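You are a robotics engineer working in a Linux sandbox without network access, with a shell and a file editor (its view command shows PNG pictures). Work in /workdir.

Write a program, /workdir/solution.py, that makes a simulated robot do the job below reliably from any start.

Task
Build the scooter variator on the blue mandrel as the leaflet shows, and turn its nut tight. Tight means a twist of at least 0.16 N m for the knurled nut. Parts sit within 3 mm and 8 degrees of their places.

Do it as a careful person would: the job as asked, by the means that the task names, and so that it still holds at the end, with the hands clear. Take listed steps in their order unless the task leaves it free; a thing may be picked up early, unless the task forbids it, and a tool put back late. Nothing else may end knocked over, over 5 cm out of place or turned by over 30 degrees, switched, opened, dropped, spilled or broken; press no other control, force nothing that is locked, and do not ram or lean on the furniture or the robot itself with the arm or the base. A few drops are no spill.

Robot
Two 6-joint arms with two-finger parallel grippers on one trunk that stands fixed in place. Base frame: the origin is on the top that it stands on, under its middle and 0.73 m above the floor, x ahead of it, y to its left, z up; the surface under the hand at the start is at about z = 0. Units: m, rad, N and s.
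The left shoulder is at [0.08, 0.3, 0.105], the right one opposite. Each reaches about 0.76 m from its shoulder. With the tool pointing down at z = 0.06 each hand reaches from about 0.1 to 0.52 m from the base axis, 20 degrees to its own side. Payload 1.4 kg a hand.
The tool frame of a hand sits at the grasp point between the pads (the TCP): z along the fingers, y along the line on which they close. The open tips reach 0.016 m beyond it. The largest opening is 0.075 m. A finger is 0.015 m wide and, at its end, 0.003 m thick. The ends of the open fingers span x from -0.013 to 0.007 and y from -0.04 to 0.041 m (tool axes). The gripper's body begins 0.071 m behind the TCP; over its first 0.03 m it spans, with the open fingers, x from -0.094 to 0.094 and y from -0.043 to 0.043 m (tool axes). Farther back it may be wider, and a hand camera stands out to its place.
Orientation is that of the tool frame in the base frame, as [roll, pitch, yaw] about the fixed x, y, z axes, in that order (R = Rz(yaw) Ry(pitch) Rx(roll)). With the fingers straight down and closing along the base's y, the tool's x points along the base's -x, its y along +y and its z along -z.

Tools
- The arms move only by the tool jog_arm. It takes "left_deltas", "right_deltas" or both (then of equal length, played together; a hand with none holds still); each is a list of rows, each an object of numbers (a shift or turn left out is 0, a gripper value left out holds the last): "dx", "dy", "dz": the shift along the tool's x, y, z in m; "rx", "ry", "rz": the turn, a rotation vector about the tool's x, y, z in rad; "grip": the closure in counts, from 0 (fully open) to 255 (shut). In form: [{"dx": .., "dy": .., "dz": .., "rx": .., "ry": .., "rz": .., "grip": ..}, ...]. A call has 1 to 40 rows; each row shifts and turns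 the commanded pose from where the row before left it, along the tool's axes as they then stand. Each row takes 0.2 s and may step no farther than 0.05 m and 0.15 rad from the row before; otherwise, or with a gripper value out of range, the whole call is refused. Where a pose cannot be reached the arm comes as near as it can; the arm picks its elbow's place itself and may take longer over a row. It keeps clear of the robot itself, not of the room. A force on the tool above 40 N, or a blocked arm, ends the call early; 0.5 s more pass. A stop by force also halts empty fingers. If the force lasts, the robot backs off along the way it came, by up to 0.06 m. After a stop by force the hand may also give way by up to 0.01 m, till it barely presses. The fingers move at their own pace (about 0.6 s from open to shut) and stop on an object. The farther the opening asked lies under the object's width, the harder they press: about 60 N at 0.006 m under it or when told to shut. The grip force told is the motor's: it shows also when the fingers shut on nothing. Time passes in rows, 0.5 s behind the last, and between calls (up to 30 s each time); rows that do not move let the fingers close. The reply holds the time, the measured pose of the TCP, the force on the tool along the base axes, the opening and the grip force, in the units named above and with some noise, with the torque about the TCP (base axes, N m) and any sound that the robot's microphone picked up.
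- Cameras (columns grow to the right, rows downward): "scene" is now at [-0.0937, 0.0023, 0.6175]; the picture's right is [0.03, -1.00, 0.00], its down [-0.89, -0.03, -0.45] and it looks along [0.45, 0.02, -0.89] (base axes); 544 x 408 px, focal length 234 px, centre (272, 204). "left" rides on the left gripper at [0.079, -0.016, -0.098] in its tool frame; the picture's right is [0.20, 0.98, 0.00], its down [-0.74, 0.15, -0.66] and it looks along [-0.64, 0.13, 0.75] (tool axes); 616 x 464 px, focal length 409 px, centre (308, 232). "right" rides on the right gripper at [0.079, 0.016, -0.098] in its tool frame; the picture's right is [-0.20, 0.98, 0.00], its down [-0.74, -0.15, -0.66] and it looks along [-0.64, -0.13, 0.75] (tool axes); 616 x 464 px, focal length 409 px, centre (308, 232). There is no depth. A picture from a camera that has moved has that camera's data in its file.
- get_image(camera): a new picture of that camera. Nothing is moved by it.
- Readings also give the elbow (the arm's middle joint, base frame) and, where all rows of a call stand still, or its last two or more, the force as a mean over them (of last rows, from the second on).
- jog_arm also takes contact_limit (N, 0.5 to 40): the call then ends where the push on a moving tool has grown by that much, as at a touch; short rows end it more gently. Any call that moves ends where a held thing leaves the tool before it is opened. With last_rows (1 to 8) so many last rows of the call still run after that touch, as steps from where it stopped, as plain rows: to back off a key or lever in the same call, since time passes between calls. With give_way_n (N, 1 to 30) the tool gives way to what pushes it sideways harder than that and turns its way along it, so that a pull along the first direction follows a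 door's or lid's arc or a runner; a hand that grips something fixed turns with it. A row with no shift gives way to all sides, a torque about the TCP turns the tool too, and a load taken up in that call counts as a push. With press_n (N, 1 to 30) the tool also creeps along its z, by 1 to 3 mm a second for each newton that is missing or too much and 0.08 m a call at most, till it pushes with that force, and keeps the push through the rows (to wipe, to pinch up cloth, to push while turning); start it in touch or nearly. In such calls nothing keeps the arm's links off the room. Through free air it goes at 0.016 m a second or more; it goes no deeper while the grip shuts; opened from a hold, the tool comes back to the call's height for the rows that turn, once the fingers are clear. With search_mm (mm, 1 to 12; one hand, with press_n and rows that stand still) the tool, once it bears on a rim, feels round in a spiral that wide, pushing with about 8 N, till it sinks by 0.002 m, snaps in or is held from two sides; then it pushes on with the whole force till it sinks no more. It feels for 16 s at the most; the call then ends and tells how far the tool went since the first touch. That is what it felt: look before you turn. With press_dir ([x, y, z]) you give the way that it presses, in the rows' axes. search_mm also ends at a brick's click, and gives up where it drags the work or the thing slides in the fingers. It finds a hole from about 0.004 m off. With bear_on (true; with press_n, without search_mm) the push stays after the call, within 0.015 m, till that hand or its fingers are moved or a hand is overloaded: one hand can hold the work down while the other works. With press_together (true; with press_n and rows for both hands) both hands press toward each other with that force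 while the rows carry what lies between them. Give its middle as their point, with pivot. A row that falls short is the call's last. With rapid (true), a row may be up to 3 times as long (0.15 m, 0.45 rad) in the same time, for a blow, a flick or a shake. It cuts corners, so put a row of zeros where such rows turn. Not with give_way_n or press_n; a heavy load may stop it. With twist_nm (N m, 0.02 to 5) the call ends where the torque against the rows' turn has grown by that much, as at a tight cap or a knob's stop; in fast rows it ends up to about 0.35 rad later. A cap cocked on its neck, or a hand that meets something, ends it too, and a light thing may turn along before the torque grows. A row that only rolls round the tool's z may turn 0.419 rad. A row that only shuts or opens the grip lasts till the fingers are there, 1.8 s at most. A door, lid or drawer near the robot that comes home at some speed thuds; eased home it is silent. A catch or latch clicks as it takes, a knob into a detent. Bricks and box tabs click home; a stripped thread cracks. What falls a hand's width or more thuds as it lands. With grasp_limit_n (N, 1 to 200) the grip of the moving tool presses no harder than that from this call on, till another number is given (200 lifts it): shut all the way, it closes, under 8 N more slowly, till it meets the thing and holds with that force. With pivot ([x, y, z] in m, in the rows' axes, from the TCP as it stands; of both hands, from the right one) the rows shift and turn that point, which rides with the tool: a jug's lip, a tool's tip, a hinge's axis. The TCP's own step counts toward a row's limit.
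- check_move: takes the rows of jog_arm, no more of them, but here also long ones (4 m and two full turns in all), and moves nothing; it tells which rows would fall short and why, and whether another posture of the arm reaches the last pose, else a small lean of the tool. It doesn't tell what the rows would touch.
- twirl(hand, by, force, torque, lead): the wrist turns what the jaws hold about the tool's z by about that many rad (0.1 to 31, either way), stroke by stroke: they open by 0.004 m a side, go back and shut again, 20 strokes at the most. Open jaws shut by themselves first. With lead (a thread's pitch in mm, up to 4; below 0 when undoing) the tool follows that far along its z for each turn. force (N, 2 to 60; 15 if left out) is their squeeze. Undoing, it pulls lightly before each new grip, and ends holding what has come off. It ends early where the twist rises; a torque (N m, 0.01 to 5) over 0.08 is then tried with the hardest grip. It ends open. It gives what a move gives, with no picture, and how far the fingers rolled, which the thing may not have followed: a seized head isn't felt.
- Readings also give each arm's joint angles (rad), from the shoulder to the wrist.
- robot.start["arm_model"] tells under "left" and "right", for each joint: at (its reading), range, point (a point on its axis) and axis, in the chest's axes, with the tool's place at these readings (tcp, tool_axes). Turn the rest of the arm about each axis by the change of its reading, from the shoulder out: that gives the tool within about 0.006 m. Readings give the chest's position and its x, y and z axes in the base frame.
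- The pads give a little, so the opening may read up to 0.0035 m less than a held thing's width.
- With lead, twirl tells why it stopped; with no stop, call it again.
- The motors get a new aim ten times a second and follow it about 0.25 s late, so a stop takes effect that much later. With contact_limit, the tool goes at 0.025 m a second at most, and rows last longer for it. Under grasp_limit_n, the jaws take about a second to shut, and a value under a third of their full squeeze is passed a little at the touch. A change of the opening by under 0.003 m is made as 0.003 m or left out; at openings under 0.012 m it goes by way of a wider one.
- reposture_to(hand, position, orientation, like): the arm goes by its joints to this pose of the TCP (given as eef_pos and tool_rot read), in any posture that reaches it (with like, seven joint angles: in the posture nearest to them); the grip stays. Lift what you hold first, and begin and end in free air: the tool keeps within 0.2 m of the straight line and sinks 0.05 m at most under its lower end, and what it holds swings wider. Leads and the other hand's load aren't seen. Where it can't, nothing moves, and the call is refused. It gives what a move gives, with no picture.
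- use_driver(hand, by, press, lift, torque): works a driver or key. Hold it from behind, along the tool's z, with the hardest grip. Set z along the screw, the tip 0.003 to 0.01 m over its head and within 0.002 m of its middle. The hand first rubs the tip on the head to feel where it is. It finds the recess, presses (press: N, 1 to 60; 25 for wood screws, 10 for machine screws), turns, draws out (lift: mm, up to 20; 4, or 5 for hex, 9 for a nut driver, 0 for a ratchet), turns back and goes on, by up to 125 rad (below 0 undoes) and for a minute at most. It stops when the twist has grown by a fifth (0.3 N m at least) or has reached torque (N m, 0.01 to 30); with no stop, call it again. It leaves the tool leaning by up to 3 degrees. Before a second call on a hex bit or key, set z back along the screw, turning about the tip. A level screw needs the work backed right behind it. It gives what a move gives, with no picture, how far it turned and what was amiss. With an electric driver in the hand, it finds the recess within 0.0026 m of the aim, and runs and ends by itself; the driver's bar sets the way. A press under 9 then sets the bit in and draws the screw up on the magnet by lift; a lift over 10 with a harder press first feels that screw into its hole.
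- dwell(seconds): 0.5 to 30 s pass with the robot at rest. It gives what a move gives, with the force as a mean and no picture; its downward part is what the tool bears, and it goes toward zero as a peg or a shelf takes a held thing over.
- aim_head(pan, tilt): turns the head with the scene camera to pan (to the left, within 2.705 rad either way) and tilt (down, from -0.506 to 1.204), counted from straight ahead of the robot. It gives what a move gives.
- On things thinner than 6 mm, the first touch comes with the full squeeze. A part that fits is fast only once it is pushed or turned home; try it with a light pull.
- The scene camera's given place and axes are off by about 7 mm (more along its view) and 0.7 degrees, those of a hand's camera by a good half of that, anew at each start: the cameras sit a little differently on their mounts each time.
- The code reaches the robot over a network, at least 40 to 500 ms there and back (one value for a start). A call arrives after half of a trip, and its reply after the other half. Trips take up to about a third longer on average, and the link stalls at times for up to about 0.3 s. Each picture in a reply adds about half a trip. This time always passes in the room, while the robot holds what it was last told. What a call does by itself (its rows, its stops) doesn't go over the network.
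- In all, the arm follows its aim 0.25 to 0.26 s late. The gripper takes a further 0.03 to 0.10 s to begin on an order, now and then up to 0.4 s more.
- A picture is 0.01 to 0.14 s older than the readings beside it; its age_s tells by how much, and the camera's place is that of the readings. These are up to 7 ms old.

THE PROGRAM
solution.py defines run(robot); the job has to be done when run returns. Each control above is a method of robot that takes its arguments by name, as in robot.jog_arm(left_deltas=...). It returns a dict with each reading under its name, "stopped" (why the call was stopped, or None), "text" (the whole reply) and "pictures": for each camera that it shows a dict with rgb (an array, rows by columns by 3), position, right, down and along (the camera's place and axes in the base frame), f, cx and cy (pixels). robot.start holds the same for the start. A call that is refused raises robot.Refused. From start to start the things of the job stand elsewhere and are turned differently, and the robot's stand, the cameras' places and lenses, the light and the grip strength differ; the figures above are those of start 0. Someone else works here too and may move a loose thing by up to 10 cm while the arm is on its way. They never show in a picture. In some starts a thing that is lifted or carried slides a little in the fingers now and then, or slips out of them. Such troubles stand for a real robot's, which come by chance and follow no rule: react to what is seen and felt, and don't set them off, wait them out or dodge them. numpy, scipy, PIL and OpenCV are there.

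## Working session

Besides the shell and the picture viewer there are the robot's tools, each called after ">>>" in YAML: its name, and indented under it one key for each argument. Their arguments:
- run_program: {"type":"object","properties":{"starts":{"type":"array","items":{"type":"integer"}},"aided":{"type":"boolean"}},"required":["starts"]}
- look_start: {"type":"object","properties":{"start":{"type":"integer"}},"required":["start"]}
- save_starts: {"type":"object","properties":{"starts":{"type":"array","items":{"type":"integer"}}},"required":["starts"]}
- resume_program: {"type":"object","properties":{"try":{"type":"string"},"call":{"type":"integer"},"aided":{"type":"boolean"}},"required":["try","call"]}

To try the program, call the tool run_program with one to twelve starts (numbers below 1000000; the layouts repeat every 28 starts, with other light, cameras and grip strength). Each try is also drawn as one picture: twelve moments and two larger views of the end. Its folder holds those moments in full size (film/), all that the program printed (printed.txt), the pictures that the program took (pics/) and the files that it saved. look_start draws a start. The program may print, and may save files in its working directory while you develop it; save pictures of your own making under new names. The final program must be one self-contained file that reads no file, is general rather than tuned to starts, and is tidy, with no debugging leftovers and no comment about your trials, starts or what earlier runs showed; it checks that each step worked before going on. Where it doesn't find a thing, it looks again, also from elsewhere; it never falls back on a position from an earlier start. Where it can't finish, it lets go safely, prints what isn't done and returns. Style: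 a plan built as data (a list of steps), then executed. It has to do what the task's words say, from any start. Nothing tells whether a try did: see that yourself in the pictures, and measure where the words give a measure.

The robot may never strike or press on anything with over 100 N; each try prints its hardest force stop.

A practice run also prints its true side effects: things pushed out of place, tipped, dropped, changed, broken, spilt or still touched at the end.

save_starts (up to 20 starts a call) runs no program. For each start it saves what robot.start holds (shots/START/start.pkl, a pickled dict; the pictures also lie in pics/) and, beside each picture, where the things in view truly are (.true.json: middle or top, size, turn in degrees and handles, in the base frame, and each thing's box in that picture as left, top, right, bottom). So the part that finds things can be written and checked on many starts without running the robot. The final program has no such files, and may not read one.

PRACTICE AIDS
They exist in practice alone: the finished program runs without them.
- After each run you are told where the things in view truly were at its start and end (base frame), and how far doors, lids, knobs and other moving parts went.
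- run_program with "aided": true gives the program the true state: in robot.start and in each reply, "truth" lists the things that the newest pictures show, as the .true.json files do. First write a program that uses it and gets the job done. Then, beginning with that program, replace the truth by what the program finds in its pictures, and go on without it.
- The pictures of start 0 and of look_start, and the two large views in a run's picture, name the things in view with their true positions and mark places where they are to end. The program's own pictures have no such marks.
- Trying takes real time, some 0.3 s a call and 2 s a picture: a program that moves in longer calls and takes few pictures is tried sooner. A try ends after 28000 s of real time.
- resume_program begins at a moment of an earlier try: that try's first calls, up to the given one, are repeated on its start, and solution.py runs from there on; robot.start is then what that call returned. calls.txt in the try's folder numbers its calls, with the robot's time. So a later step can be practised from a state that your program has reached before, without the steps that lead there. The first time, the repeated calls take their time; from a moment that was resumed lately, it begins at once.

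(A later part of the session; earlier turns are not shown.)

View /workdir/v/map.png

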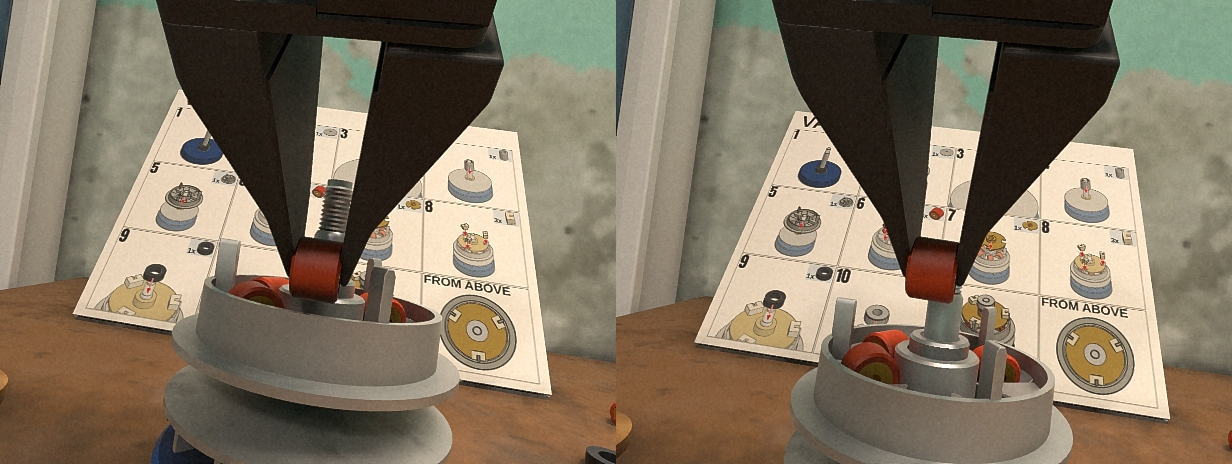

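```bash
cd /workdir && wc -l src/* && cat src/head.py src/a_geom.py src/d_arm.py
```

```text
   140 src/a_geom.py
   151 src/b_shape.py
   149 src/c_kinds.py
   330 src/d_arm.py
   136 src/e_view.py
   112 src/f_calib.py
   102 src/g_fit.py
   190 src/h_bench.py
    19 src/head.py
    73 src/i_survey.py
   121 src/j_plan.py
   260 src/k_job.py
   223 src/l_handle.py
   257 src/m_build.py
    48 src/z_plan.py
  2311 total
"""Builds the scooter variator on its mandrel and turns the nut tight.

The hand cameras first survey the bench; their pictures calibrate the arms, map the obstacles and show the parts.
The steps of PLAN then follow one another. Each is steered and checked by fitting the parts' edges to new pictures.
The left arm builds; the right arm fetches what the left one cannot take.
"""
import itertools
import os  #DEV
os.environ["OPENBLAS_NUM_THREADS"] = "1"  #DEV
from collections import namedtuple

import cv2
import numpy as np
from scipy import ndimage
from scipy.sparse import coo_matrix
from scipy.spatial import ConvexHull, cKDTree
from scipy.spatial.transform import Rotation

cv2.setNumThreads(1)
MM = 1e-3
DEG = np.pi / 180
UP = np.array([0.0, 0.0, 1.0])
DOWN = np.diag([-1.0, 1.0, -1.0])


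class Trouble(Exception):
    """Something did not go as planned; the step may be tried again."""


# ---------------------------------------------------------------- geometry

def rot_x(a):
    c, s = np.cos(a), np.sin(a)
    return np.array([[1, 0, 0], [0, c, -s], [0, s, c]])


def rot_y(a):
    c, s = np.cos(a), np.sin(a)
    return np.array([[c, 0, s], [0, 1, 0], [-s, 0, c]])


def rot_z(a):
    c, s = np.cos(a), np.sin(a)
    return np.array([[c, -s, 0], [s, c, 0], [0, 0, 1]])


def exp(vector):
    return cv2.Rodrigues(np.array(vector, float))[0]


def log(matrix):
    return Rotation.from_matrix(matrix).as_rotvec()


def norm(v):
    return np.linalg.norm(v, axis=-1)


def unit(v):
    return v / (norm(v)[..., None] + 1e-12)


def wrap(angle, period=2 * np.pi):
    return (angle + period / 2) % period - period / 2


def angle_between(a, b):
    return np.arccos(np.clip(unit(a) @ unit(b), -1, 1))


def bearing(v):
    return np.arctan2(v[..., 1], v[..., 0])


def distance_to_line(points, a, b):
    """How near the points come to the line from a to b."""
    share = np.clip((points - a) @ (b - a) / norm(b - a) ** 2, 0, 1)
    return norm(points - a - share[:, None] * (b - a)).min(initial=1.0)


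def ring(radius, count, first=0.0):
    a = first + np.arange(count) * 2 * np.pi / count
    return radius * np.c_[np.cos(a), np.sin(a)]


class Pose:
    """A rigid transform, or an array of them: place p and axes R (as columns)."""

    def __init__(self, p=(0, 0, 0), R=np.eye(3)):
        self.p, self.R = np.array(p, float), np.array(R, float)

    @staticmethod
    def stack(poses):
        return Pose([pose.p for pose in poses], [pose.R for pose in poses])

    def __getitem__(self, index):
        return Pose(self.p[index], self.R[index])

    def __matmul__(self, other):
        return Pose(self.p + (self.R @ other.p[..., None])[..., 0], self.R @ other.R)

    def __call__(self, points):
        return np.asarray(points) @ self.R.T + self.p

    def __sub__(self, other):
        return np.r_[self.p - other.p, log(self.R @ other.R.T)]

    def inv(self):
        R = np.linalg.inv(self.R)
        return Pose(-R @ self.p, R)

    def shifted(self, shift):
        return Pose(self.p + shift, self.R)

    def raised(self, height):
        return self.shifted(height * UP)

    def nudged(self, twist):
        return Pose(self.p + twist[:3], exp(twist[3:]) @ self.R)

    def turned(self, angle, about):
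        return Pose(about + rot_z(angle) @ (self.p - about), rot_z(angle) @ self.R)

    @property
    def yaw(self):
        return bearing(self.R[..., 0])


def spin(angle):
    return Pose(R=rot_z(angle))


class Hull:
    """A convex solid round some corners, which are given in mm."""

    def __init__(self, *corners):
        self.corners = np.concatenate(corners) * MM
        self.planes = np.unique(ConvexHull(self.corners).equations.round(6), axis=0)

    def heights(self, points):
        return points @ self.planes[:, :3].T + self.planes[:, 3]

    def distance(self, points):
        return self.heights(points).max(1).min(initial=1.0)

    def hides(self, points, eye, margin):
        at_eye, at_points = self.heights(eye) - margin, self.heights(points) - margin
        crossing = at_eye / (at_eye - at_points + 1e-12)
        enter = np.where(at_points < at_eye, crossing, 0).max(1)
        leave = np.where(at_points < at_eye, 1, np.minimum(crossing, 1)).min(1)
        return enter < leave


def block(x, y, z):
    return np.array(list(itertools.product(x, y, z)), float)


def drum(radius, z, x=0.0, sides=12):
    return np.array([(x + a, b, c) for a, b in ring(radius / np.cos(np.pi / sides), sides) for c in z])
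# ---------------------------------------------------------------- the arms

JOINTS_LOW = np.array([-2.583, -1.536, 0.035, -1.536, 0.25, -2.059])
JOINTS_HIGH = np.array([3.019, 2.059, 3.054, 1.536, 2.89, 2.059])
UPPER_ARM, FOREARM, FOREARM_BEND, WRIST_LINK = 0.264, np.hypot(0.245, 0.06), np.arctan2(0.06, 0.245), 0.074
WRIST_TO_TCP = np.array([0.044, 0.0, 0.1663])
JOINT_PLAY = np.array([0.007, 0.017, 0.018, 0.021, 0.019, 0.014])
USUAL_LAG = np.array([[-8, 0, -21, -24, -16, -14], [7, 5, 14, 23, 16, 13]]) * 1e-3
LAG_BY_REACH = np.array([[0, -23, 0, 0, 0, 0], [0, 12.5, 0, 0, 0, 0]]) * 1e-3
STIFFNESS = np.array([80, 80, 80, 10, 10, 10])
SAG = np.array([[0, 5, 0, 0, 0, 0], [0, 2.8, 3.2, 0, 0, 0], [0, 1.4, 1.7, 4.5, 0, 0]]) * 1e-3
WIDEST = 0.075

TIPS = np.array([0.0, 0.0, 0.012])
FINGER_TIP = Hull(block((-6.7, 7.1), (0, 2), (15.5,)), block((-28, 7.3), (0, 6.3), (-13.5,)))
FINGER = Hull(block((-28, 7.3), (0, 6.3), (-13.5,)), block((-62, 7.4), (1, 22.5), (-52,)),
              block((-80, 7.4), (2, 25), (-71,)))
FINGER_ROOM = Hull(FINGER.corners / MM, block((-28, 7.3), (-4.5,), (-17,)), block((-80, 7.4), (-4.5,), (-71,)))
HAND = [Hull(block((-94, 8), (-46, 46), (-100, -71)), block((-84, -60), (-46, 46), (-57,))),
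        Hull(drum(35, (-200, -100), -44, 8)), Hull(block((-15, 102), (-32, 32), (-125, -92)))]


def sag(q):
    """How far the joints give under the arm's weight."""
    return np.sin(np.cumsum(q[..., 1:4], -1) - [0, FOREARM_BEND, 0]) @ SAG


class Arm:
    """One arm: its kinematics, corrected by the calibration, and moves that make up for the joints' friction."""

    def __init__(self, robot, name):
        self.robot, self.name = robot, name
        self.side = 1 if name == 'left' else -1
        self.base = np.array([0.06, 0.3 * self.side, 0.0])
        self.offsets, self.shift = np.zeros(6), np.zeros(3)
        self.lag = USUAL_LAG
        self.read(robot.start)
        self.command = self.first_joints = self.q
        self.given_mount = self.nominal(self.q).inv() @ camera_pose(robot.start['pictures'][name])
        self.mount = self.rough_mount = self.given_mount
        self.bench_tint = None
        self.held = self.in_hand = self.width = None
        self.way_out, self.mishaps = [], []

    def links(self, q):
        """The places of the shoulder, the elbow, the forearm's end and the wrist."""
        angles = np.array([q[1], q[1] + q[2] - FOREARM_BEND, q[1] + q[2] + q[3]])
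        lengths = np.array([UPPER_ARM, FOREARM, WRIST_LINK])
        r, z = np.cumsum([0.02, *lengths * np.sin(angles)]), np.cumsum([0.105, *lengths * np.cos(angles)])
        return self.base + np.c_[r * np.cos(q[0]), -self.side * r * np.sin(q[0]), z]

    def nominal(self, q):
        R = (rot_z(-self.side * q[0]) @ rot_y(q[1] + q[2] + q[3] - np.pi) @ rot_x(self.side * (q[4] - np.pi / 2))
             @ rot_z(self.side * q[5]) @ DOWN)
        return Pose(self.links(q)[-1] + R @ WRIST_TO_TCP, R)

    def nominal_joints(self, pose):
        """The joint angles for a pose or an array of poses; NaN where the arm is too short."""
        wrist = pose.p - pose.R @ WRIST_TO_TCP - self.base
        heading = bearing(wrist)
        c, s, axes = np.cos(heading)[..., None], np.sin(heading)[..., None], pose.R @ DOWN
        ahead, aside = c * axes[..., 0, :] + s * axes[..., 1, :], c * axes[..., 1, :] - s * axes[..., 0, :]
        pitch = np.arctan2(ahead[..., 2], axes[..., 2, 2]) + np.pi
        r = norm(wrist[..., :2]) - 0.02 - WRIST_LINK * np.sin(pitch)
        z = wrist[..., 2] - 0.105 - WRIST_LINK * np.cos(pitch)
        cosine = (r * r + z * z - UPPER_ARM ** 2 - FOREARM ** 2) / (2 * UPPER_ARM * FOREARM)
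        bend = np.arccos(np.where(abs(cosine) < 0.97, cosine, np.nan))
        shoulder = np.arctan2(r, z) - np.arctan2(FOREARM * np.sin(bend), UPPER_ARM + FOREARM * np.cos(bend))
        elbow = bend + FOREARM_BEND
        return np.stack([-self.side * heading, shoulder, elbow, pitch - shoulder - elbow,
                         np.pi / 2 - self.side * np.arcsin(np.clip(aside[..., 2], -1, 1)),
                         self.side * np.arctan2(aside[..., 0], aside[..., 1])], -1)

    def pose(self, q=None):
        """Where the tool truly is at these readings."""
        q = self.q if q is None else q
        return self.nominal(q + self.offsets + sag(q)).shifted(self.shift)

    def joints(self, pose):
        q = self.nominal_joints(pose.shifted(-self.shift)) - self.offsets
        return q - sag(q)

    @staticmethod
    def leeway(q):
        """How far the joints are from their limits, less their play; negative where they cannot go."""
        limits = (np.minimum(q - JOINTS_LOW, JOINTS_HIGH - q) - JOINT_PLAY).min(-1)
        wrist = np.max([1.62 - abs(q[..., 5]), 1.05 - q[..., 3], (q[..., 4] - np.pi / 2) * np.sign(q[..., 5]) + 0.12], 0)
        return np.nan_to_num(np.minimum(limits, wrist), nan=-1.0)

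    def read(self, reply):
        self.reading = Pose(reply[self.name + '_eef_pos'],
                            Rotation.from_euler('xyz', reply[self.name + '_tool_rot']).as_matrix())
        self.q, self.gap = self.nominal_joints(self.reading), reply[self.name + '_finger_gap']
        self.angles = list(reply[self.name + '_joint angles'])

    def rows(self, commands):
        """Rows of jog_arm that lead through these joint commands, and the command at the end of each."""
        rows, ends, last = [], [], self.command
        for command in commands:
            for count in itertools.count(1):
                between = np.linspace(last, command, count + 1)
                steps = [self.nominal(a).inv() @ self.nominal(b) - Pose() for a, b in zip(between, between[1:])]
                if all(norm(step[:3]) < 0.048 and norm(step[3:]) < 0.145 for step in steps):
                    break
            rows += [dict(zip(('dx', 'dy', 'dz', 'rx', 'ry', 'rz'), step.tolist())) for step in steps]
            ends += list(between[1:])
            last = command
        return rows, ends

    def send(self, commands, **options):
        """Plays the commands; a stop that was asked for by an option is told in the reply, any other is a trouble."""
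        rows, ends = self.rows(commands)
        for first in range(0, len(rows), 40):
            reply = self.robot.jog_arm(**{self.name + '_deltas': rows[first:first + 40]}, **options)
            self.read(reply)
            self.command = ends[first:first + 40][-1]
            if reply['stopped'] or 'out of reach' in reply['text']:
                self.command = self.q
                if 'commanded pose is now' not in reply['text']:
                    self.anchor()
                if 'amount asked' in (reply['stopped'] or ''):
                    break
                raise Trouble(f"the {self.name} arm stopped: {reply['stopped'] or 'out of reach'}")
        if self.held and not self.is_holding():
            raise Trouble(f'the {self.held.kind.name} has slipped out')
        return reply

    def anchor(self):
        """Makes sure that the robot's commanded pose is the one that is reckoned with here."""
        pose = self.nominal(self.command)
        try:
            self.read(self.robot.reposture_to(hand=self.name, position=pose.p.tolist(), like=self.angles,
                                              orientation=Rotation.from_matrix(pose.R).as_euler('xyz').tolist()))
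        except self.robot.Refused as refusal:
            print(f'The {self.name} arm keeps its aim: {refusal}')

    def is_holding(self):
        return self.width - 5 * MM < self.gap < self.width + 4 * MM

    def burden(self, q):
        """How much farther the soft joints must be told to go to bear the held part."""
        if not self.held:
            return np.zeros(6)
        middle = self.in_hand(self.held.kind.shape.middle)
        rises = np.array([self.nominal(q + step)(middle)[2] for step in 1e-4 * np.eye(6)]) - self.nominal(q)(middle)[2]
        return self.held.kind.weight * rises / 1e-4 / STIFFNESS

    def lags(self, q):
        """By how much the commands have to lead the joints downward and upward; the shoulder's friction grows with reach."""
        return self.lag + LAG_BY_REACH * (np.sin(q[1]) + np.sin(q[1] + q[2] - FOREARM_BEND)) + self.burden(q)

    def commands(self, path):
        """Commands that lead each joint in the way that it has to go, or leave it stuck; and these ways."""
        commands, ways, last = [], np.zeros(6), self.q
        for q in path:
            moving = abs(q - last) > 0.0015
            ways, last = np.where(moving, np.sign(q - last), ways), np.where(moving, q, last)
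            down, up = self.lags(q)
            commands.append(np.clip(q + (up + down) / 2 + ways * (up - down) / 2, JOINTS_LOW + 0.004, JOINTS_HIGH - 0.004))
        return commands, ways

    def follow(self, path, learn=0.0, rest=2, **options):
        """Moves through these joint readings; a short move through free air may teach the lags."""
        commands, ways = self.commands(path)
        before = self.q, self.command, self.lag.copy()  #DEV
        reply = self.send(commands + commands[-1:] * rest, **options)
        joints(sys._getframe(1).f_code.co_name, self, before, path, commands, ways, learn, self.burden(path[-1]))  #DEV
        surprise = learn * np.clip(path[-1] - self.q, -0.01, 0.01)
        self.lag = np.clip(self.lag + np.where([ways < 0, ways > 0], surprise, 0), USUAL_LAG - 0.012, USUAL_LAG + 0.012)
        return reply

    def line(self, goal, step):
        """The joint readings along a straight way to the goal."""
        here = self.pose()
        twist = goal - here
        count = int(max(norm(twist[:3]) / step, norm(twist[3:]) / 0.08)) + 1
        path = self.joints(Pose.stack([here.nudged(twist * k / count) for k in range(1, count + 1)]))
        if self.leeway(path).min() < -0.03:
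            raise Trouble(f'the {self.name} arm cannot reach')
        return list(path)

    def go_straight(self, goal, step=10 * MM, **options):
        return self.follow(self.line(goal, step), **options)

    def settle(self, goal, within=(1.2 * MM, 1.2 * MM), point=TIPS, tries=6, side=UP, anew=False, learn=0.25):
        """Lands the joints that are off, again and again, till a point of the tool reads as at the goal.

        The joints stick and slip, so each backs off and comes anew, as the tool comes from that side.
        The tolerances are those along the arm and across it.
        """
        q = self.joints(goal)
        if self.leeway(q) < -0.03:
            raise Trouble(f'the {self.name} arm cannot reach')
        descent = np.nan_to_num(q - self.joints(goal.shifted(6 * MM * unit(side))))
        ways = np.where(abs(descent) > 1e-3, np.sign(descent), 1)
        for attempt in range(tries):
            error = (goal(point) - self.pose()(point)) @ rot_z(-self.side * q[0])
            askew = (abs(q - self.q) > 0.012) | (anew and attempt == 0)
            along, across = abs(error[0]) > within[0] or abs(error[2]) > 1.5 * MM, abs(error[1]) > within[1]
            off = askew | np.array([across, along, along, along, across, across])
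            if not off.any():
                break
            if attempt == 3:
                self.anchor()
            back = np.where(off, q - ways * np.maximum(abs(descent), 0.01), self.q)
            self.follow([back, back, np.where(off, q, self.q)], learn)

    def grip(self, gap, **options):
        counts = int(np.clip(round(255 * (1 - gap / WIDEST)), 0, 255))
        self.read(self.robot.jog_arm(**{self.name + '_deltas': [{'grip': counts}]}, **options))

    def picture(self):
        return self.robot.get_image(camera=self.name)['pictures'][self.name]

    def look(self):
        return View(self.picture(), self)

    def clearance(self, q, gap, obstacles, load=None):
        """The room, up to 30 mm, between the obstacle points or the bench and the arm with its load (hull, in hand)."""
        tool = self.pose(q)
        near = (obstacles - tool.p) @ tool.R
        near = near[(near[:, 2] < (0.14 if load else 0.046)) & (abs(near[:, :2]) < 0.135).all(1)]
        beside = near[(abs(near[:, 1]) < gap / 2 + 0.055) & (near[:, 0] < 0.037) & (near[:, 2] < 0.046)]
        beside[:, 1] = abs(beside[:, 1]) - gap / 2
        behind = near[near[:, 2] < -0.04]
        rooms = [30 * MM]
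        for hull, points, allowance, reach in ([(FINGER_TIP, beside, 0, gap / 2), (FINGER_ROOM, beside, 0.7 * MM, gap / 2)]
                                               + [(hull, behind, 4 * MM, 0) for hull in HAND]):
            lowest = tool.p[2] + min((hull.corners * [1, side, 1] + [0, side * reach, 0]).dot(tool.R[2]).min()
                                     for side in (1, -1))
            rooms.append(min(hull.distance(points), lowest) - allowance)
        if load:
            hull, in_hand = load
            rooms += [hull.distance(in_hand.inv()(near)), (tool @ in_hand)(hull.corners)[:, 2].min()]
        links = self.links(q + self.offsets)[1:] + self.shift
        high = obstacles[obstacles[:, 2] > links[:, 2].min() - 0.07]
        return min(rooms + [min(distance_to_line(high, a, b), b[2]) - 0.04 for a, b in zip(links, links[1:])])

    def load(self):
        return self.held and (self.held.kind.shape.hull, self.in_hand)

    def sweep(self, a, b, step):
        """Joint readings from a to b, no more than about a step apart at any point of the hand."""
        poses = [self.pose(q) for q in np.linspace(a, b, 5)]
        length = sum(max(norm((y - x)[:3]), 0.27 * norm((y - x)[3:])) for x, y in zip(poses, poses[1:]))
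        return list(np.linspace(a, b, int(length / step) + 2)[1:])

    def detours(self, a, b):
        """Lists of joint readings to pass on the way from a to b, the plainest first."""
        def lifted(q, by):
            return np.clip(q - by * np.array([0, 1, -0.25, 0, 0, 0]), JOINTS_LOW + 0.1, JOINTS_HIGH - 0.1)

        yield []
        for by in (0.15, 0.3, 0.5, 0.8):
            yield from ([lifted((a + b) / 2, 1.5 * by)], [lifted(a, by)], [lifted(b, by)],
                        [lifted(a, by), lifted(b, by)])
        chance = np.random.default_rng(0)
        for _ in range(150):
            yield [lifted(q + chance.normal(0, 0.25, 6), chance.uniform(0, 0.9)) for q in (a, b)]

    def room(self, q, obstacles):
        return self.clearance(q, self.gap, obstacles, self.load())

    def way_up(self, q, obstacles):
        """Joint readings from these straight upward, as far as that gains the room that it takes to travel."""
        if self.leeway(q) < -0.03:
            raise Trouble(f'the {self.name} arm cannot reach')
        path, room = [q], self.room(q, obstacles)
        for height in np.arange(1, 9) * 10 * MM:
            higher = self.joints(self.pose(q).raised(height))
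            if room > 10 * MM or self.leeway(higher) < 0 or (more := self.room(higher, obstacles)) < room - MM:
                break
            path, room = path + [higher], more
        return path

    def cross(self, goal, obstacles):
        """Goes to these joint readings on a way that keeps clear of the obstacles."""
        ends = [(self.pose(q), self.room(q, obstacles)) for q in (self.q, goal)]

        def is_clear(q):
            here = self.pose(q)
            need = min(18 * MM, *(has - 1.5 * MM + 0.12 * norm(here.p - end.p) for end, has in ends))
            return self.room(q, obstacles) >= need

        for vias in self.detours(self.q, goal):
            legs = list(zip([self.q] + vias, vias + [goal]))
            if all(is_clear(q) for a, b in legs for q in self.sweep(a, b, 15 * MM)):
                path = [q for a, b in legs for q in self.sweep(a, b, 34 * MM) + [b]]
                path[-2] = 0.8 * path[-1] + 0.2 * (path[-3] if len(path) > 2 else self.q)
                rows = self.rows(self.commands(path)[0])[0]
                if 'every row' in self.robot.check_move(**{self.name + '_deltas': rows[:40]})['text']:
                    self.follow(path)
                    return self.anchor()
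        raise Trouble(f'the {self.name} arm finds no free way')

    def travel(self, goal, obstacles, stay_above=False):
        """Goes to these joint readings; where there is little room, it leaves upward and arrives from above."""
        down = self.way_up(goal, obstacles)[::-1]
        up = self.way_up(self.q, obstacles)[1:] if self.leeway(self.q) > 0 else []
        if up:
            self.follow(up)
        self.cross(down[0], obstacles)
        if down[1:] and not stay_above:
            self.settle(self.pose(down[0]), (2 * MM, 2 * MM), tries=2)
            self.follow(down[1:])

    def posture(self, heading, radius, height, lean):
        """The joint readings for a tool that leans outward at this place."""
        return self.joints(Pose(self.base + rot_z(heading) @ [radius, 0, height], rot_z(heading) @ rot_y(-lean) @ DOWN))

    def rise(self):
        """Lifts the hand straight up from where it starts."""
        self.anchor()
        out = self.pose().p - self.base
        self.go_straight(self.pose(self.posture(bearing(out), norm(out[:2]), 0.24, 35 * DEG)), 20 * MM)

    def park(self, obstacles):
        q = self.posture(self.side * 50 * DEG, 0.27, 0.3, 40 * DEG)
        if abs(q - self.q).max() > 0.1:
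            self.travel(q, obstacles)

    def viewpoint(self, target, distance, heading, tilt, roll):
        """The joint readings at which the camera sees the target past the fingers, along a ray tilted from plumb."""
        ray = unit(self.mount.R @ [0, -0.27, 1])
        across = unit(np.cross(ray, [1, 0, 0]))
        in_tool = np.c_[np.cross(across, ray), across, ray]
        ahead = bearing(target - self.base)
        in_room = rot_z(ahead + heading) @ rot_y(-tilt) @ rot_z(roll - heading) @ DOWN
        R = in_room @ in_tool.T
        return self.joints(Pose(target - distance * in_room[:, 2] - R @ self.mount.p, R))
```

```bash
cd /workdir && cat src/j_plan.py src/k_job.py
```

```text
# ---------------------------------------------------------------- choosing grips

Hold = namedtuple('Hold', 'cost tool spare part', defaults=(None,))
Plan = namedtuple('Plan', 'cost grip pick place')
Goal = namedtuple('Goal', 'poses lift drop', defaults=(12 * MM,))
HAND_CORNERS = np.concatenate([hull.corners for hull in HAND])
OPENING, LET_GO = 12 * MM, 6 * MM


def narrowed(goal, pose):
    return goal._replace(poses=Pose.stack([pose]))


def entry(tool, kind):
    """The shift from a grip to where the open fingers are clear of the part."""
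    if kind is FIXED_PULLEY:
        return -unit(tool.R[..., 2] * [1, 1, 0]) * 20 * MM
    return (min(kind.shape.height, 20 * MM) + 12 * MM) * UP


def strain(arm, tools, shifts):
    """How awkward these tool poses, and the same shifted, are for the arm; infinite where it cannot take them."""
    joints = [arm.joints(tools.shifted(shift)) for shift in shifts]
    leeway = np.min([arm.leeway(q) for q in joints], 0)
    cost = 0.4 * fade(leeway, 0.25, 0.0) + 0.04 * abs(joints[0][..., 5]) + 0.1 * abs(joints[0][..., 4] - np.pi / 2)
    for mishap in arm.mishaps:
        cost = cost + 0.3 * (norm(tools.p - mishap.p) < 8 * MM) * ((tools.R * mishap.R).sum((-1, -2)) > 2.93)
    low = tools.p[..., 2] + (tools.R[..., 2, :] @ HAND_CORNERS.T).min(-1) < 3 * MM
    return np.where((leeway > 0.0) & ~low, cost + 0.5 * fade(joints[0][..., 2], 0.9, 0.4), np.inf)


def best_hold(costs, tools, judge, limit):
    """The cheapest of the tool poses, once the judge has added its cost (and any spare height) to each."""
    best = Hold(limit, None, 0.0)
    for k in np.argsort(costs):
        if costs[k] >= best.cost:
            break
        cost, spare = judge(tools[k])
        if costs[k] + cost < best.cost:
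            best = Hold(costs[k] + cost, tools[k], spare)
    return best


def crowding(room):
    return 0.5 * fade(room, 4 * MM, 0.8 * MM) if room > 0.8 * MM else np.inf


def is_roomy(arm, tool, width, obstacles):
    q = arm.joints(tool)
    return arm.leeway(q) > 0 and arm.clearance(q, width + OPENING, obstacles) > 0


def nearby(obstacles, place):
    return obstacles[norm(obstacles[:, :2] - place[:2]) < 0.33]


def plan_place(arm, grip, goal, obstacles, limit=np.inf):
    """How to put the part, held with this grip, at one of the goal's poses; it may be let go a little above."""
    def judge(tool):
        for spare in np.array([0, 1.5, 3, 5, 8, 12, 17, 23]) * MM:
            if spare <= goal.drop:
                room = arm.clearance(arm.joints(tool.raised(spare)), grip.width + LET_GO, obstacles)
                if room > 0.8 * MM:
                    above = (arm.clearance(arm.joints(tool.raised(goal.lift * share)), grip.width + LET_GO, obstacles)
                             for share in (0.35, 0.7, 1))
                    return crowding(min(room, *above)) + spare / 0.02, spare
        return np.inf, 0.0

    tools = goal.poses @ grip.tool
    best = best_hold(strain(arm, tools, (0, goal.lift * UP)), tools, judge, limit)
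    return best._replace(part=best.tool and best.tool @ grip.tool.inv())


def plainest_place(arm, kind, goal, obstacles):
    """The best of the plain grips for putting a part at the goal, as a plan without a pick."""
    best = Plan(3.0, None, None, None)
    for grip in kind.grips:
        if grip.cost < 0.3 and (place := plan_place(arm, grip, goal, obstacles, best.cost - grip.cost)).tool:
            best = Plan(grip.cost + place.cost, grip, None, place)
    return best


def picks(arm, kind, pose, grip):
    """The strains and the tool poses of all the ways to take a part with this grip."""
    tools = pose @ kind.likenesses @ grip.tool
    return strain(arm, tools, (0, entry(tools, kind), 35 * MM * UP)), tools


def plan_pick(arm, kind, pose, grip, obstacles, limit=np.inf):
    """How to take a part with this grip; the part's own skin is among the obstacles."""
    def judge(tool):
        q, outside = arm.joints(tool), arm.joints(tool.shifted(entry(tool, kind)))
        room = arm.clearance(q, grip.width + OPENING, obstacles)
        if room > 0.8 * MM and arm.clearance(q, grip.width + 5 * MM, obstacles) > 0:
            return crowding(min(room, arm.clearance(outside, grip.width + OPENING, obstacles) - 2 * MM)), 0.0
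        return np.inf, 0.0

    return best_hold(*picks(arm, kind, pose, grip), judge, limit)


def can_pick(arm, kind, pose, obstacles, limit=np.inf):
    around = nearby(np.r_[obstacles, pose(kind.shape.skin)], pose.p)
    return any(plan_pick(arm, kind, pose, grip, around, limit - grip.cost).tool for grip in kind.grips)


def plan_move(arm, kind, pose, goal, obstacles, limit=3.0):
    """The best way for this arm to take a part from its pose to the goal; None if there is none."""
    around_pick = nearby(np.r_[obstacles, pose(kind.shape.skin)], pose.p)
    around_place = nearby(obstacles, goal.poses.p.mean(0))
    places = [strain(arm, goal.poses @ grip.tool, (0, goal.lift * UP)).min() for grip in kind.grips]
    least = [grip.cost + picks(arm, kind, pose, grip)[0].min() + place for grip, place in zip(kind.grips, places)]
    best = Plan(limit, None, None, None)
    for k in np.argsort(least):
        if least[k] >= best.cost - 0.05:
            break
        grip = kind.grips[k]
        pick = plan_pick(arm, kind, pose, grip, around_pick, best.cost - grip.cost - places[k])
        place = pick.tool and plan_place(arm, grip, goal, around_place, best.cost - grip.cost - pick.cost)
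        if place and place.tool:
            best = Plan(grip.cost + pick.cost + place.cost, grip, pick, place)
    return best if best.grip else None
# ---------------------------------------------------------------- knowing where things are

SEATS = {FIXED_PULLEY: 0.0333, SHIM: 0.0543, BOSS: 0.0583, SLIDING_PULLEY: 0.0543, RAMP_PLATE: 0.0873, SPACER: 0.1053,
         NUT: 0.1153}
ROLLER_SEAT, SLIDE_SEAT = Pose([0.028, 0.0075, 0.023], SIDEWAYS), Pose([0.036, 0, 0.0325])
FINE = (5, 4, 3, 2, 2, 1.5)


def lost(part, what):
    """Marks a part as one that has to be found again, and gives the trouble to raise."""
    part.lost, part.fitted = True, False
    return Trouble(f'the {part.kind.name} {what}')


def alike(kind, poses):
    """All the poses that look like these."""
    both = Pose.stack(poses)[:, None] @ kind.likenesses
    return Pose(both.p.reshape(-1, 3), both.R.reshape(-1, 3, 3))


def nearest_alike(kind, poses, pose):
    """The pose that looks like one of these and differs least from the given one."""
    options = alike(kind, poses)
    best = options[np.argmin(30 * norm(options.p - pose.p) - (options.R * pose.R).sum((1, 2)))]
    return best if kind.period else best @ spin(log(best.R.T @ pose.R)[2])


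class Watcher:
    """Keeps track of the loose parts, the held part and the stack on the mandrel, by the hands' cameras."""

    def __init__(self, robot):
        self.robot, self.bench = robot, Bench()
        self.arms = self.left, self.right = Arm(robot, 'left'), Arm(robot, 'right')
        self.mandrel = self.surveyed = self.middle = self.grid = None

    def survey(self):
        """Calibrates the arms, finds all the parts and maps the rest of the bench."""
        self.bench, self.mandrel = Bench(), None
        guess = mandrel_side([self.robot.start['pictures']['scene']])
        for arm in self.arms:
            arm.rise()
            arm.grip(WIDEST)
            find_fingers(arm, [self.robot.start['pictures'][arm.name], arm.picture()])
            arm.grip(0)
            arm.park(unknown_bench(guess or 0.0))
        if cached(self): return  #DEV
        self.middle = mandrel_side([self.robot.start['pictures']['scene'],
                                    self.robot.get_image(camera='scene')['pictures']['scene']]) or 0.2
        self.grid = Grid((-0.05, self.middle - 0.45), (0.72, 0.85), 2 * MM)
        views, self.bench.clutter = [], unknown_bench(self.middle)
        for arm in self.arms:
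            own = self.tour(arm, survey_stops(arm, self.middle, self.bench.clutter))
            arm.bench_tint = bench_tint(own, self.middle) if own else None
            for view in own:
                view.bench_tint = arm.bench_tint
            views += own
        dump('survey', (self.arms, views, self.middle))  #DEV
        matches = matched_features(views)
        calibrate(self.arms, views, matches)
        self.bench.take_stock(views, self.grid)
        calibrate(self.arms, views, np.r_[matches, self.bench.matched_parts(views)])
        self.bench.review(views)
        self.bench.take_stock(views, self.grid, rare=True)
        views += self.look_for_missing()
        self.bench.add_rests(views, self.grid)
        self.bench.map_clutter(views, Grid((-0.1, self.middle - 0.55), (0.8, 1.05), 6 * MM))
        dump('cache', (self.arms, self.bench, self.middle))  #DEV
        self.begin_stack()

    def begin_stack(self):
        self.mandrel, = self.bench.all(MANDREL)
        self.mandrel.pose = self.surveyed = Pose(self.mandrel.pose.p * [1, 1, 0])
        self.mandrel.fitted = True

    def stack(self):
        return [part for part in self.bench.parts if part.fitted]

    def seats(self, kind):
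        """The places on the stack that are still free for this kind."""
        if kind in SEATS:
            outward = bearing(self.surveyed.p - self.left.base)
            yaws = {FIXED_PULLEY: (0, 12 * DEG), SLIDING_PULLEY: (outward, outward + np.pi),
                    RAMP_PLATE: [pulley.pose.yaw for pulley in self.bench.all(SLIDING_PULLEY)]}.get(kind, (0,))
            return [self.mandrel.pose @ Pose(SEATS[kind] * UP, rot_z(yaw - self.mandrel.pose.yaw)) for yaw in yaws]
        pulley, = self.bench.all(SLIDING_PULLEY)
        seats = ([pulley.pose @ spin(angle * DEG) @ ROLLER_SEAT for angle in range(30, 360, 60)] if kind is ROLLER else
                 [pulley.pose @ spin(angle * DEG) @ SLIDE_SEAT for angle in range(0, 360, 120)])
        return [seat for seat in seats
                if all(norm(seat(kind.shape.middle) - part.middle) > 10 * MM for part in self.bench.all(kind, True))]

    def above(self, pose, height):
        return pose.shifted(height * self.mandrel.pose.R[:, 2])

    # ------------------------------------------------ close looks

    def see_part(self, part, view, turns=None):
        """Corrects a loose part's pose from a close picture."""
        kind, shape, screens = part.kind, part.kind.shape, self.bench.screens(part)
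        level = part.pose if part.aloft else kind.settled(part.pose).raised(part.support())
        if turns is None:
            round_on_top = kind is FIXED_PULLEY or not kind.period and abs(level.R[2, 2]) > 0.5
            turns = np.array([0] if round_on_top else [0, -1, 1]) * min(10 * DEG, 3 * MM / shape.radius)
        free = freedom((3, 3, 2), (0.5, 0.5, 10 * (len(turns) > 1)))
        for reach, rises in ((7 * MM, (0, -4, 4)), (16 * MM, (0, -4, 4, -8, 8))):
            poses = [level.turned(turn, part.middle).raised(rise * MM) for rise in rises for turn in turns]
            found = locate(shape, poses, [view], reach, free, screens, count=6)
            if found.score > 0.48:
                break
        show('part', view, part, found, screens)  #DEV
        if found.score * fade(colour_share(kind, found.pose, [view]), -0.5, 0.2) < 0.35:
            raise lost(part, 'is not in its place')
        part.pose = found.pose

    def see_fins(self, part):
        """Finds how the fixed pulley is turned; its fins show only from the side."""
        for view in self.tour(self.left, [close_view(self.left, part.middle, (60, 54, 48), 0, self.bench.obstacles())], False):
            self.see_part(part, view, np.arange(-12, 12, 1.5) * DEG)

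    def see_hold(self, arm, view, first=False):
        """Corrects the pose of the held part in the hand, where the picture shows enough of it."""
        part, shape, screens = arm.held, arm.held.kind.shape, self.bench.screens(arm.held)
        part.pose = guess = view.tool @ arm.in_hand
        if len(visible_edges(shape, guess, view, screens)[0]) < 0.6 * len(visible_edges(shape, guess, view, ())[0]):
            return
        swings = part.kind.period or abs(arm.in_hand.R[1, 2]) < 0.7
        free = freedom((1.5, 0.3, 1.5), (1.5, 5 * bool(swings), 1.5), view.tool.R)
        found = fit(shape, guess, [view], free, screens, FINE)
        if first or found.score < 0.8 * part.score:
            poses = [nudge_about(guess, np.r_[0, 0, 0, view.tool.R[:, 1] * turn * DEG], view.tool(TIPS))
                     for turn in ((0, -5, 5, -10, 10, -16, 16, -24, 24) if swings else (0,))]
            other = locate(shape, poses, [view], 7 * MM, free, screens, view.tool.R.T[::2], reaches=FINE)
            found = other if other.score > 1.1 * found.score else found
        show('hold', view, part, found, screens, guess)  #DEV
        if found.score > 0.3:
            part.pose, part.score, arm.in_hand = found.pose, found.score, view.tool.inv() @ found.pose

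    def see_stack(self, view, before=None, reaches=(5 * MM, 15 * MM)):
        """Moves the mandrel and all that is on it to where this picture has them; a part may be before them."""
        base, turning = self.mandrel.pose, bool(self.bench.all(SLIDING_PULLEY, True))
        group = Group([(part.kind.shape, base.inv() @ part.pose) for part in self.stack()])
        screens, guess = [(before.kind.shape, before.pose)] if before else [], self.surveyed @ spin(base.yaw)
        for reach in reaches:
            turns = np.arange(-1, 1.1, 0.25 if reach > 5 * MM else 1) * reach / 0.1 if turning else (0,)
            poses = [(base @ spin(turn)).raised(rise * MM) for turn in turns for rise in (0, -2.5, 2.5)]
            found = locate(group, poses, [view], reach, freedom((2, 2, 1.5), (0.6, 0.6, 3 * turning)), screens, guess=guess)
            if found.score > 0.38:
                break
        show('stack', view, group, found, screens, guess)  #DEV
        if found.score < 0.27:
            raise Trouble('the mandrel is not seen')
        moved = (found.pose(group.middle) - guess(group.middle)) * [1, 1, 0]
        self.surveyed = self.surveyed.shifted(moved * (0.3 if norm(moved) < 5 * MM else 1))
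        for part in self.stack() + [before] * (before is not None and before is not view.arm.held):
            part.pose = found.pose @ base.inv() @ part.pose
        if self.bench.all(RAMP_PLATE, True):
            for part in self.bench.all(SLIDING_PULLEY) + self.bench.all(RAMP_PLATE):
                found = fit(part.kind.shape, part.pose, [view], freedom((0.2, 0.2, 0.3), (0, 0, 3), part.pose.R),
                            self.bench.screens(part), (6, 4, 3, 2, 2, 1.5))
                note('  yaw', part.kind.name, round(found.score, 2), (found.pose - part.pose)[5:] / DEG)  #DEV
                part.pose = part.pose @ spin(log(part.pose.R.T @ found.pose.R)[2])

    def see_seated(self, part, view):
        """Makes sure that the part sits where it was put, and counts it to the stack."""
        kind = part.kind
        if not kind.large:
            part.pose = nearest_alike(kind, self.seats(kind), part.pose)
        part.fitted = kind.large
        self.see_stack(view, None if kind.large else part)
        screens = self.bench.screens(part)
        found = fit(kind.shape, part.pose, [view], freedom((1, 1, 2), (2, 2, 3)), screens, (6, 4, 3, 2, 2, 1.5))
        show('seated', view, part, found, screens)  #DEV
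        if found.score < 0.3 or norm(found.pose(kind.shape.middle) - part.middle) > 2.5 * MM:
            raise lost(part, 'is not seen in its seat')
        part.fitted = True

    def see_nut(self, view):
        """How high over its seat the nut is on the shaft."""
        nut, = self.bench.all(NUT)
        nut.fitted = False
        self.see_stack(view, nut)
        seat, screens = self.seats(NUT)[0], self.bench.screens(nut)
        found = locate(NUT.shape, [self.above(seat, height * MM) for height in range(-2, 18, 2)], [view], 0.6 * MM,
                       freedom((0.3, 0.3, 3), (1, 1, 0)), screens)
        show('nut', view, nut, found, screens, seat)  #DEV
        if found.score < 0.3:
            raise lost(nut, 'is not on the shaft')
        nut.pose, nut.fitted = found.pose, True
        return (found.pose.p - seat.p)[2]

    # ------------------------------------------------ looking again

    def tour(self, arm, stops, park=True):
        """Pictures from those of the stops that the arm gets to."""
        views, stops, obstacles = [], [q for q in stops if q is not None], self.bench.obstacles(arm.held)
        while stops:
            try:
                arm.travel(stops.pop(int(np.argmin([abs(q - arm.q).max() for q in stops]))), obstacles)
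                views.append(arm.look())
            except Trouble as trouble:
                print(f'A view is left out: {trouble}.')
        if park:
            arm.park(obstacles)
        return views

    def look_round(self, place):
        """Pictures of the bench round a place, by the hand that is nearer to it."""
        arm = self.right if place[1] < -0.1 and self.right.bench_tint is not None else self.left
        if arm is self.right:
            self.left.park(self.bench.obstacles())
        stops = [steep_view(arm, np.r_[place[:2] + shift, 0], roll, self.bench.obstacles(), 0.3)
                 for shift, roll in zip(ring(0.05, 3, bearing(place - arm.base)), (0, -100, 100))]
        views = self.tour(arm, stops, arm is self.right)
        self.bench.review(views)
        self.bench.take_stock(views, self.grid, rare=True)

    def look_for_missing(self):
        """Looks all over the bench, from ever new sides, till no part is missing; gives the pictures."""
        views = []
        for shift in ring(0.035, 3):
            if self.bench.missing():
                self.left.park(self.bench.obstacles())
                for arm in self.arms:
                    if arm.bench_tint is not None:
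                        views += self.tour(arm, bench_stops(arm, self.middle, self.bench.obstacles(), shift))
                self.bench.review(views)
                self.bench.take_stock(views, self.grid, rare=True)
        if self.bench.missing():
            raise Trouble('not found: ' + ', '.join(kind.name for kind in self.bench.missing()))
        return views

    def stack_views(self):
        """Close pictures of the stack from three sides; their cameras are made to agree on where it stands."""
        target, placed = self.mandrel.pose(0.09 * UP), []
        stops = [close_view(self.left, target, tilts, heading, self.bench.obstacles(self.left.held))
                 for tilts, heading in (((35, 45, 25), -70), ((10, 20, 30), 0), ((35, 45, 25), 70))]
        for view in self.tour(self.left, stops, False):
            try:
                self.see_stack(view, reaches=(5 * MM, 15 * MM, 40 * MM))
                placed.append((view, self.mandrel.pose))
            except Trouble as trouble:
                print(f'A view is left out: {trouble}.')
        for view, pose in placed:
            view.place(self.mandrel.pose @ pose.inv() @ view.tool)
        return [view for view, _ in placed]

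    def find_on_stack(self, part, views):
        """Tells whether a lost part lies in a seat, or is caught above one."""
        kind, screens = part.kind, self.bench.screens(part)
        seats = [seat @ spin(turn) for seat in self.seats(kind)
                 for turn in (np.arange(0, kind.period, 4 * DEG) if kind.large else (0,))]
        top = SHAFT_TOP - SEATS[kind] if kind in SEATS else 16 * MM
        poses = [self.above(seat, height) for seat in seats for height in np.arange(0, top + MM, 2.5 * MM)]
        found = locate(kind.shape, poses, views, 0.6 * MM, freedom((1, 1, 2), (3, 3, 3)), screens, count=6)
        show('again', views[0], part, found, screens)  #DEV
        if found.score * fade(colour_share(kind, found.pose, views), -0.1, 0.35) < 0.35:
            return False
        seat = nearest_alike(kind, seats, found.pose)
        part.fitted = kind is NUT or norm((found.pose - seat)[:3]) < 2.5 * MM and norm((found.pose - seat)[3:]) < 7 * DEG
        part.pose, part.aloft, part.staged, part.lost = found.pose, True, True, False
        return True
```

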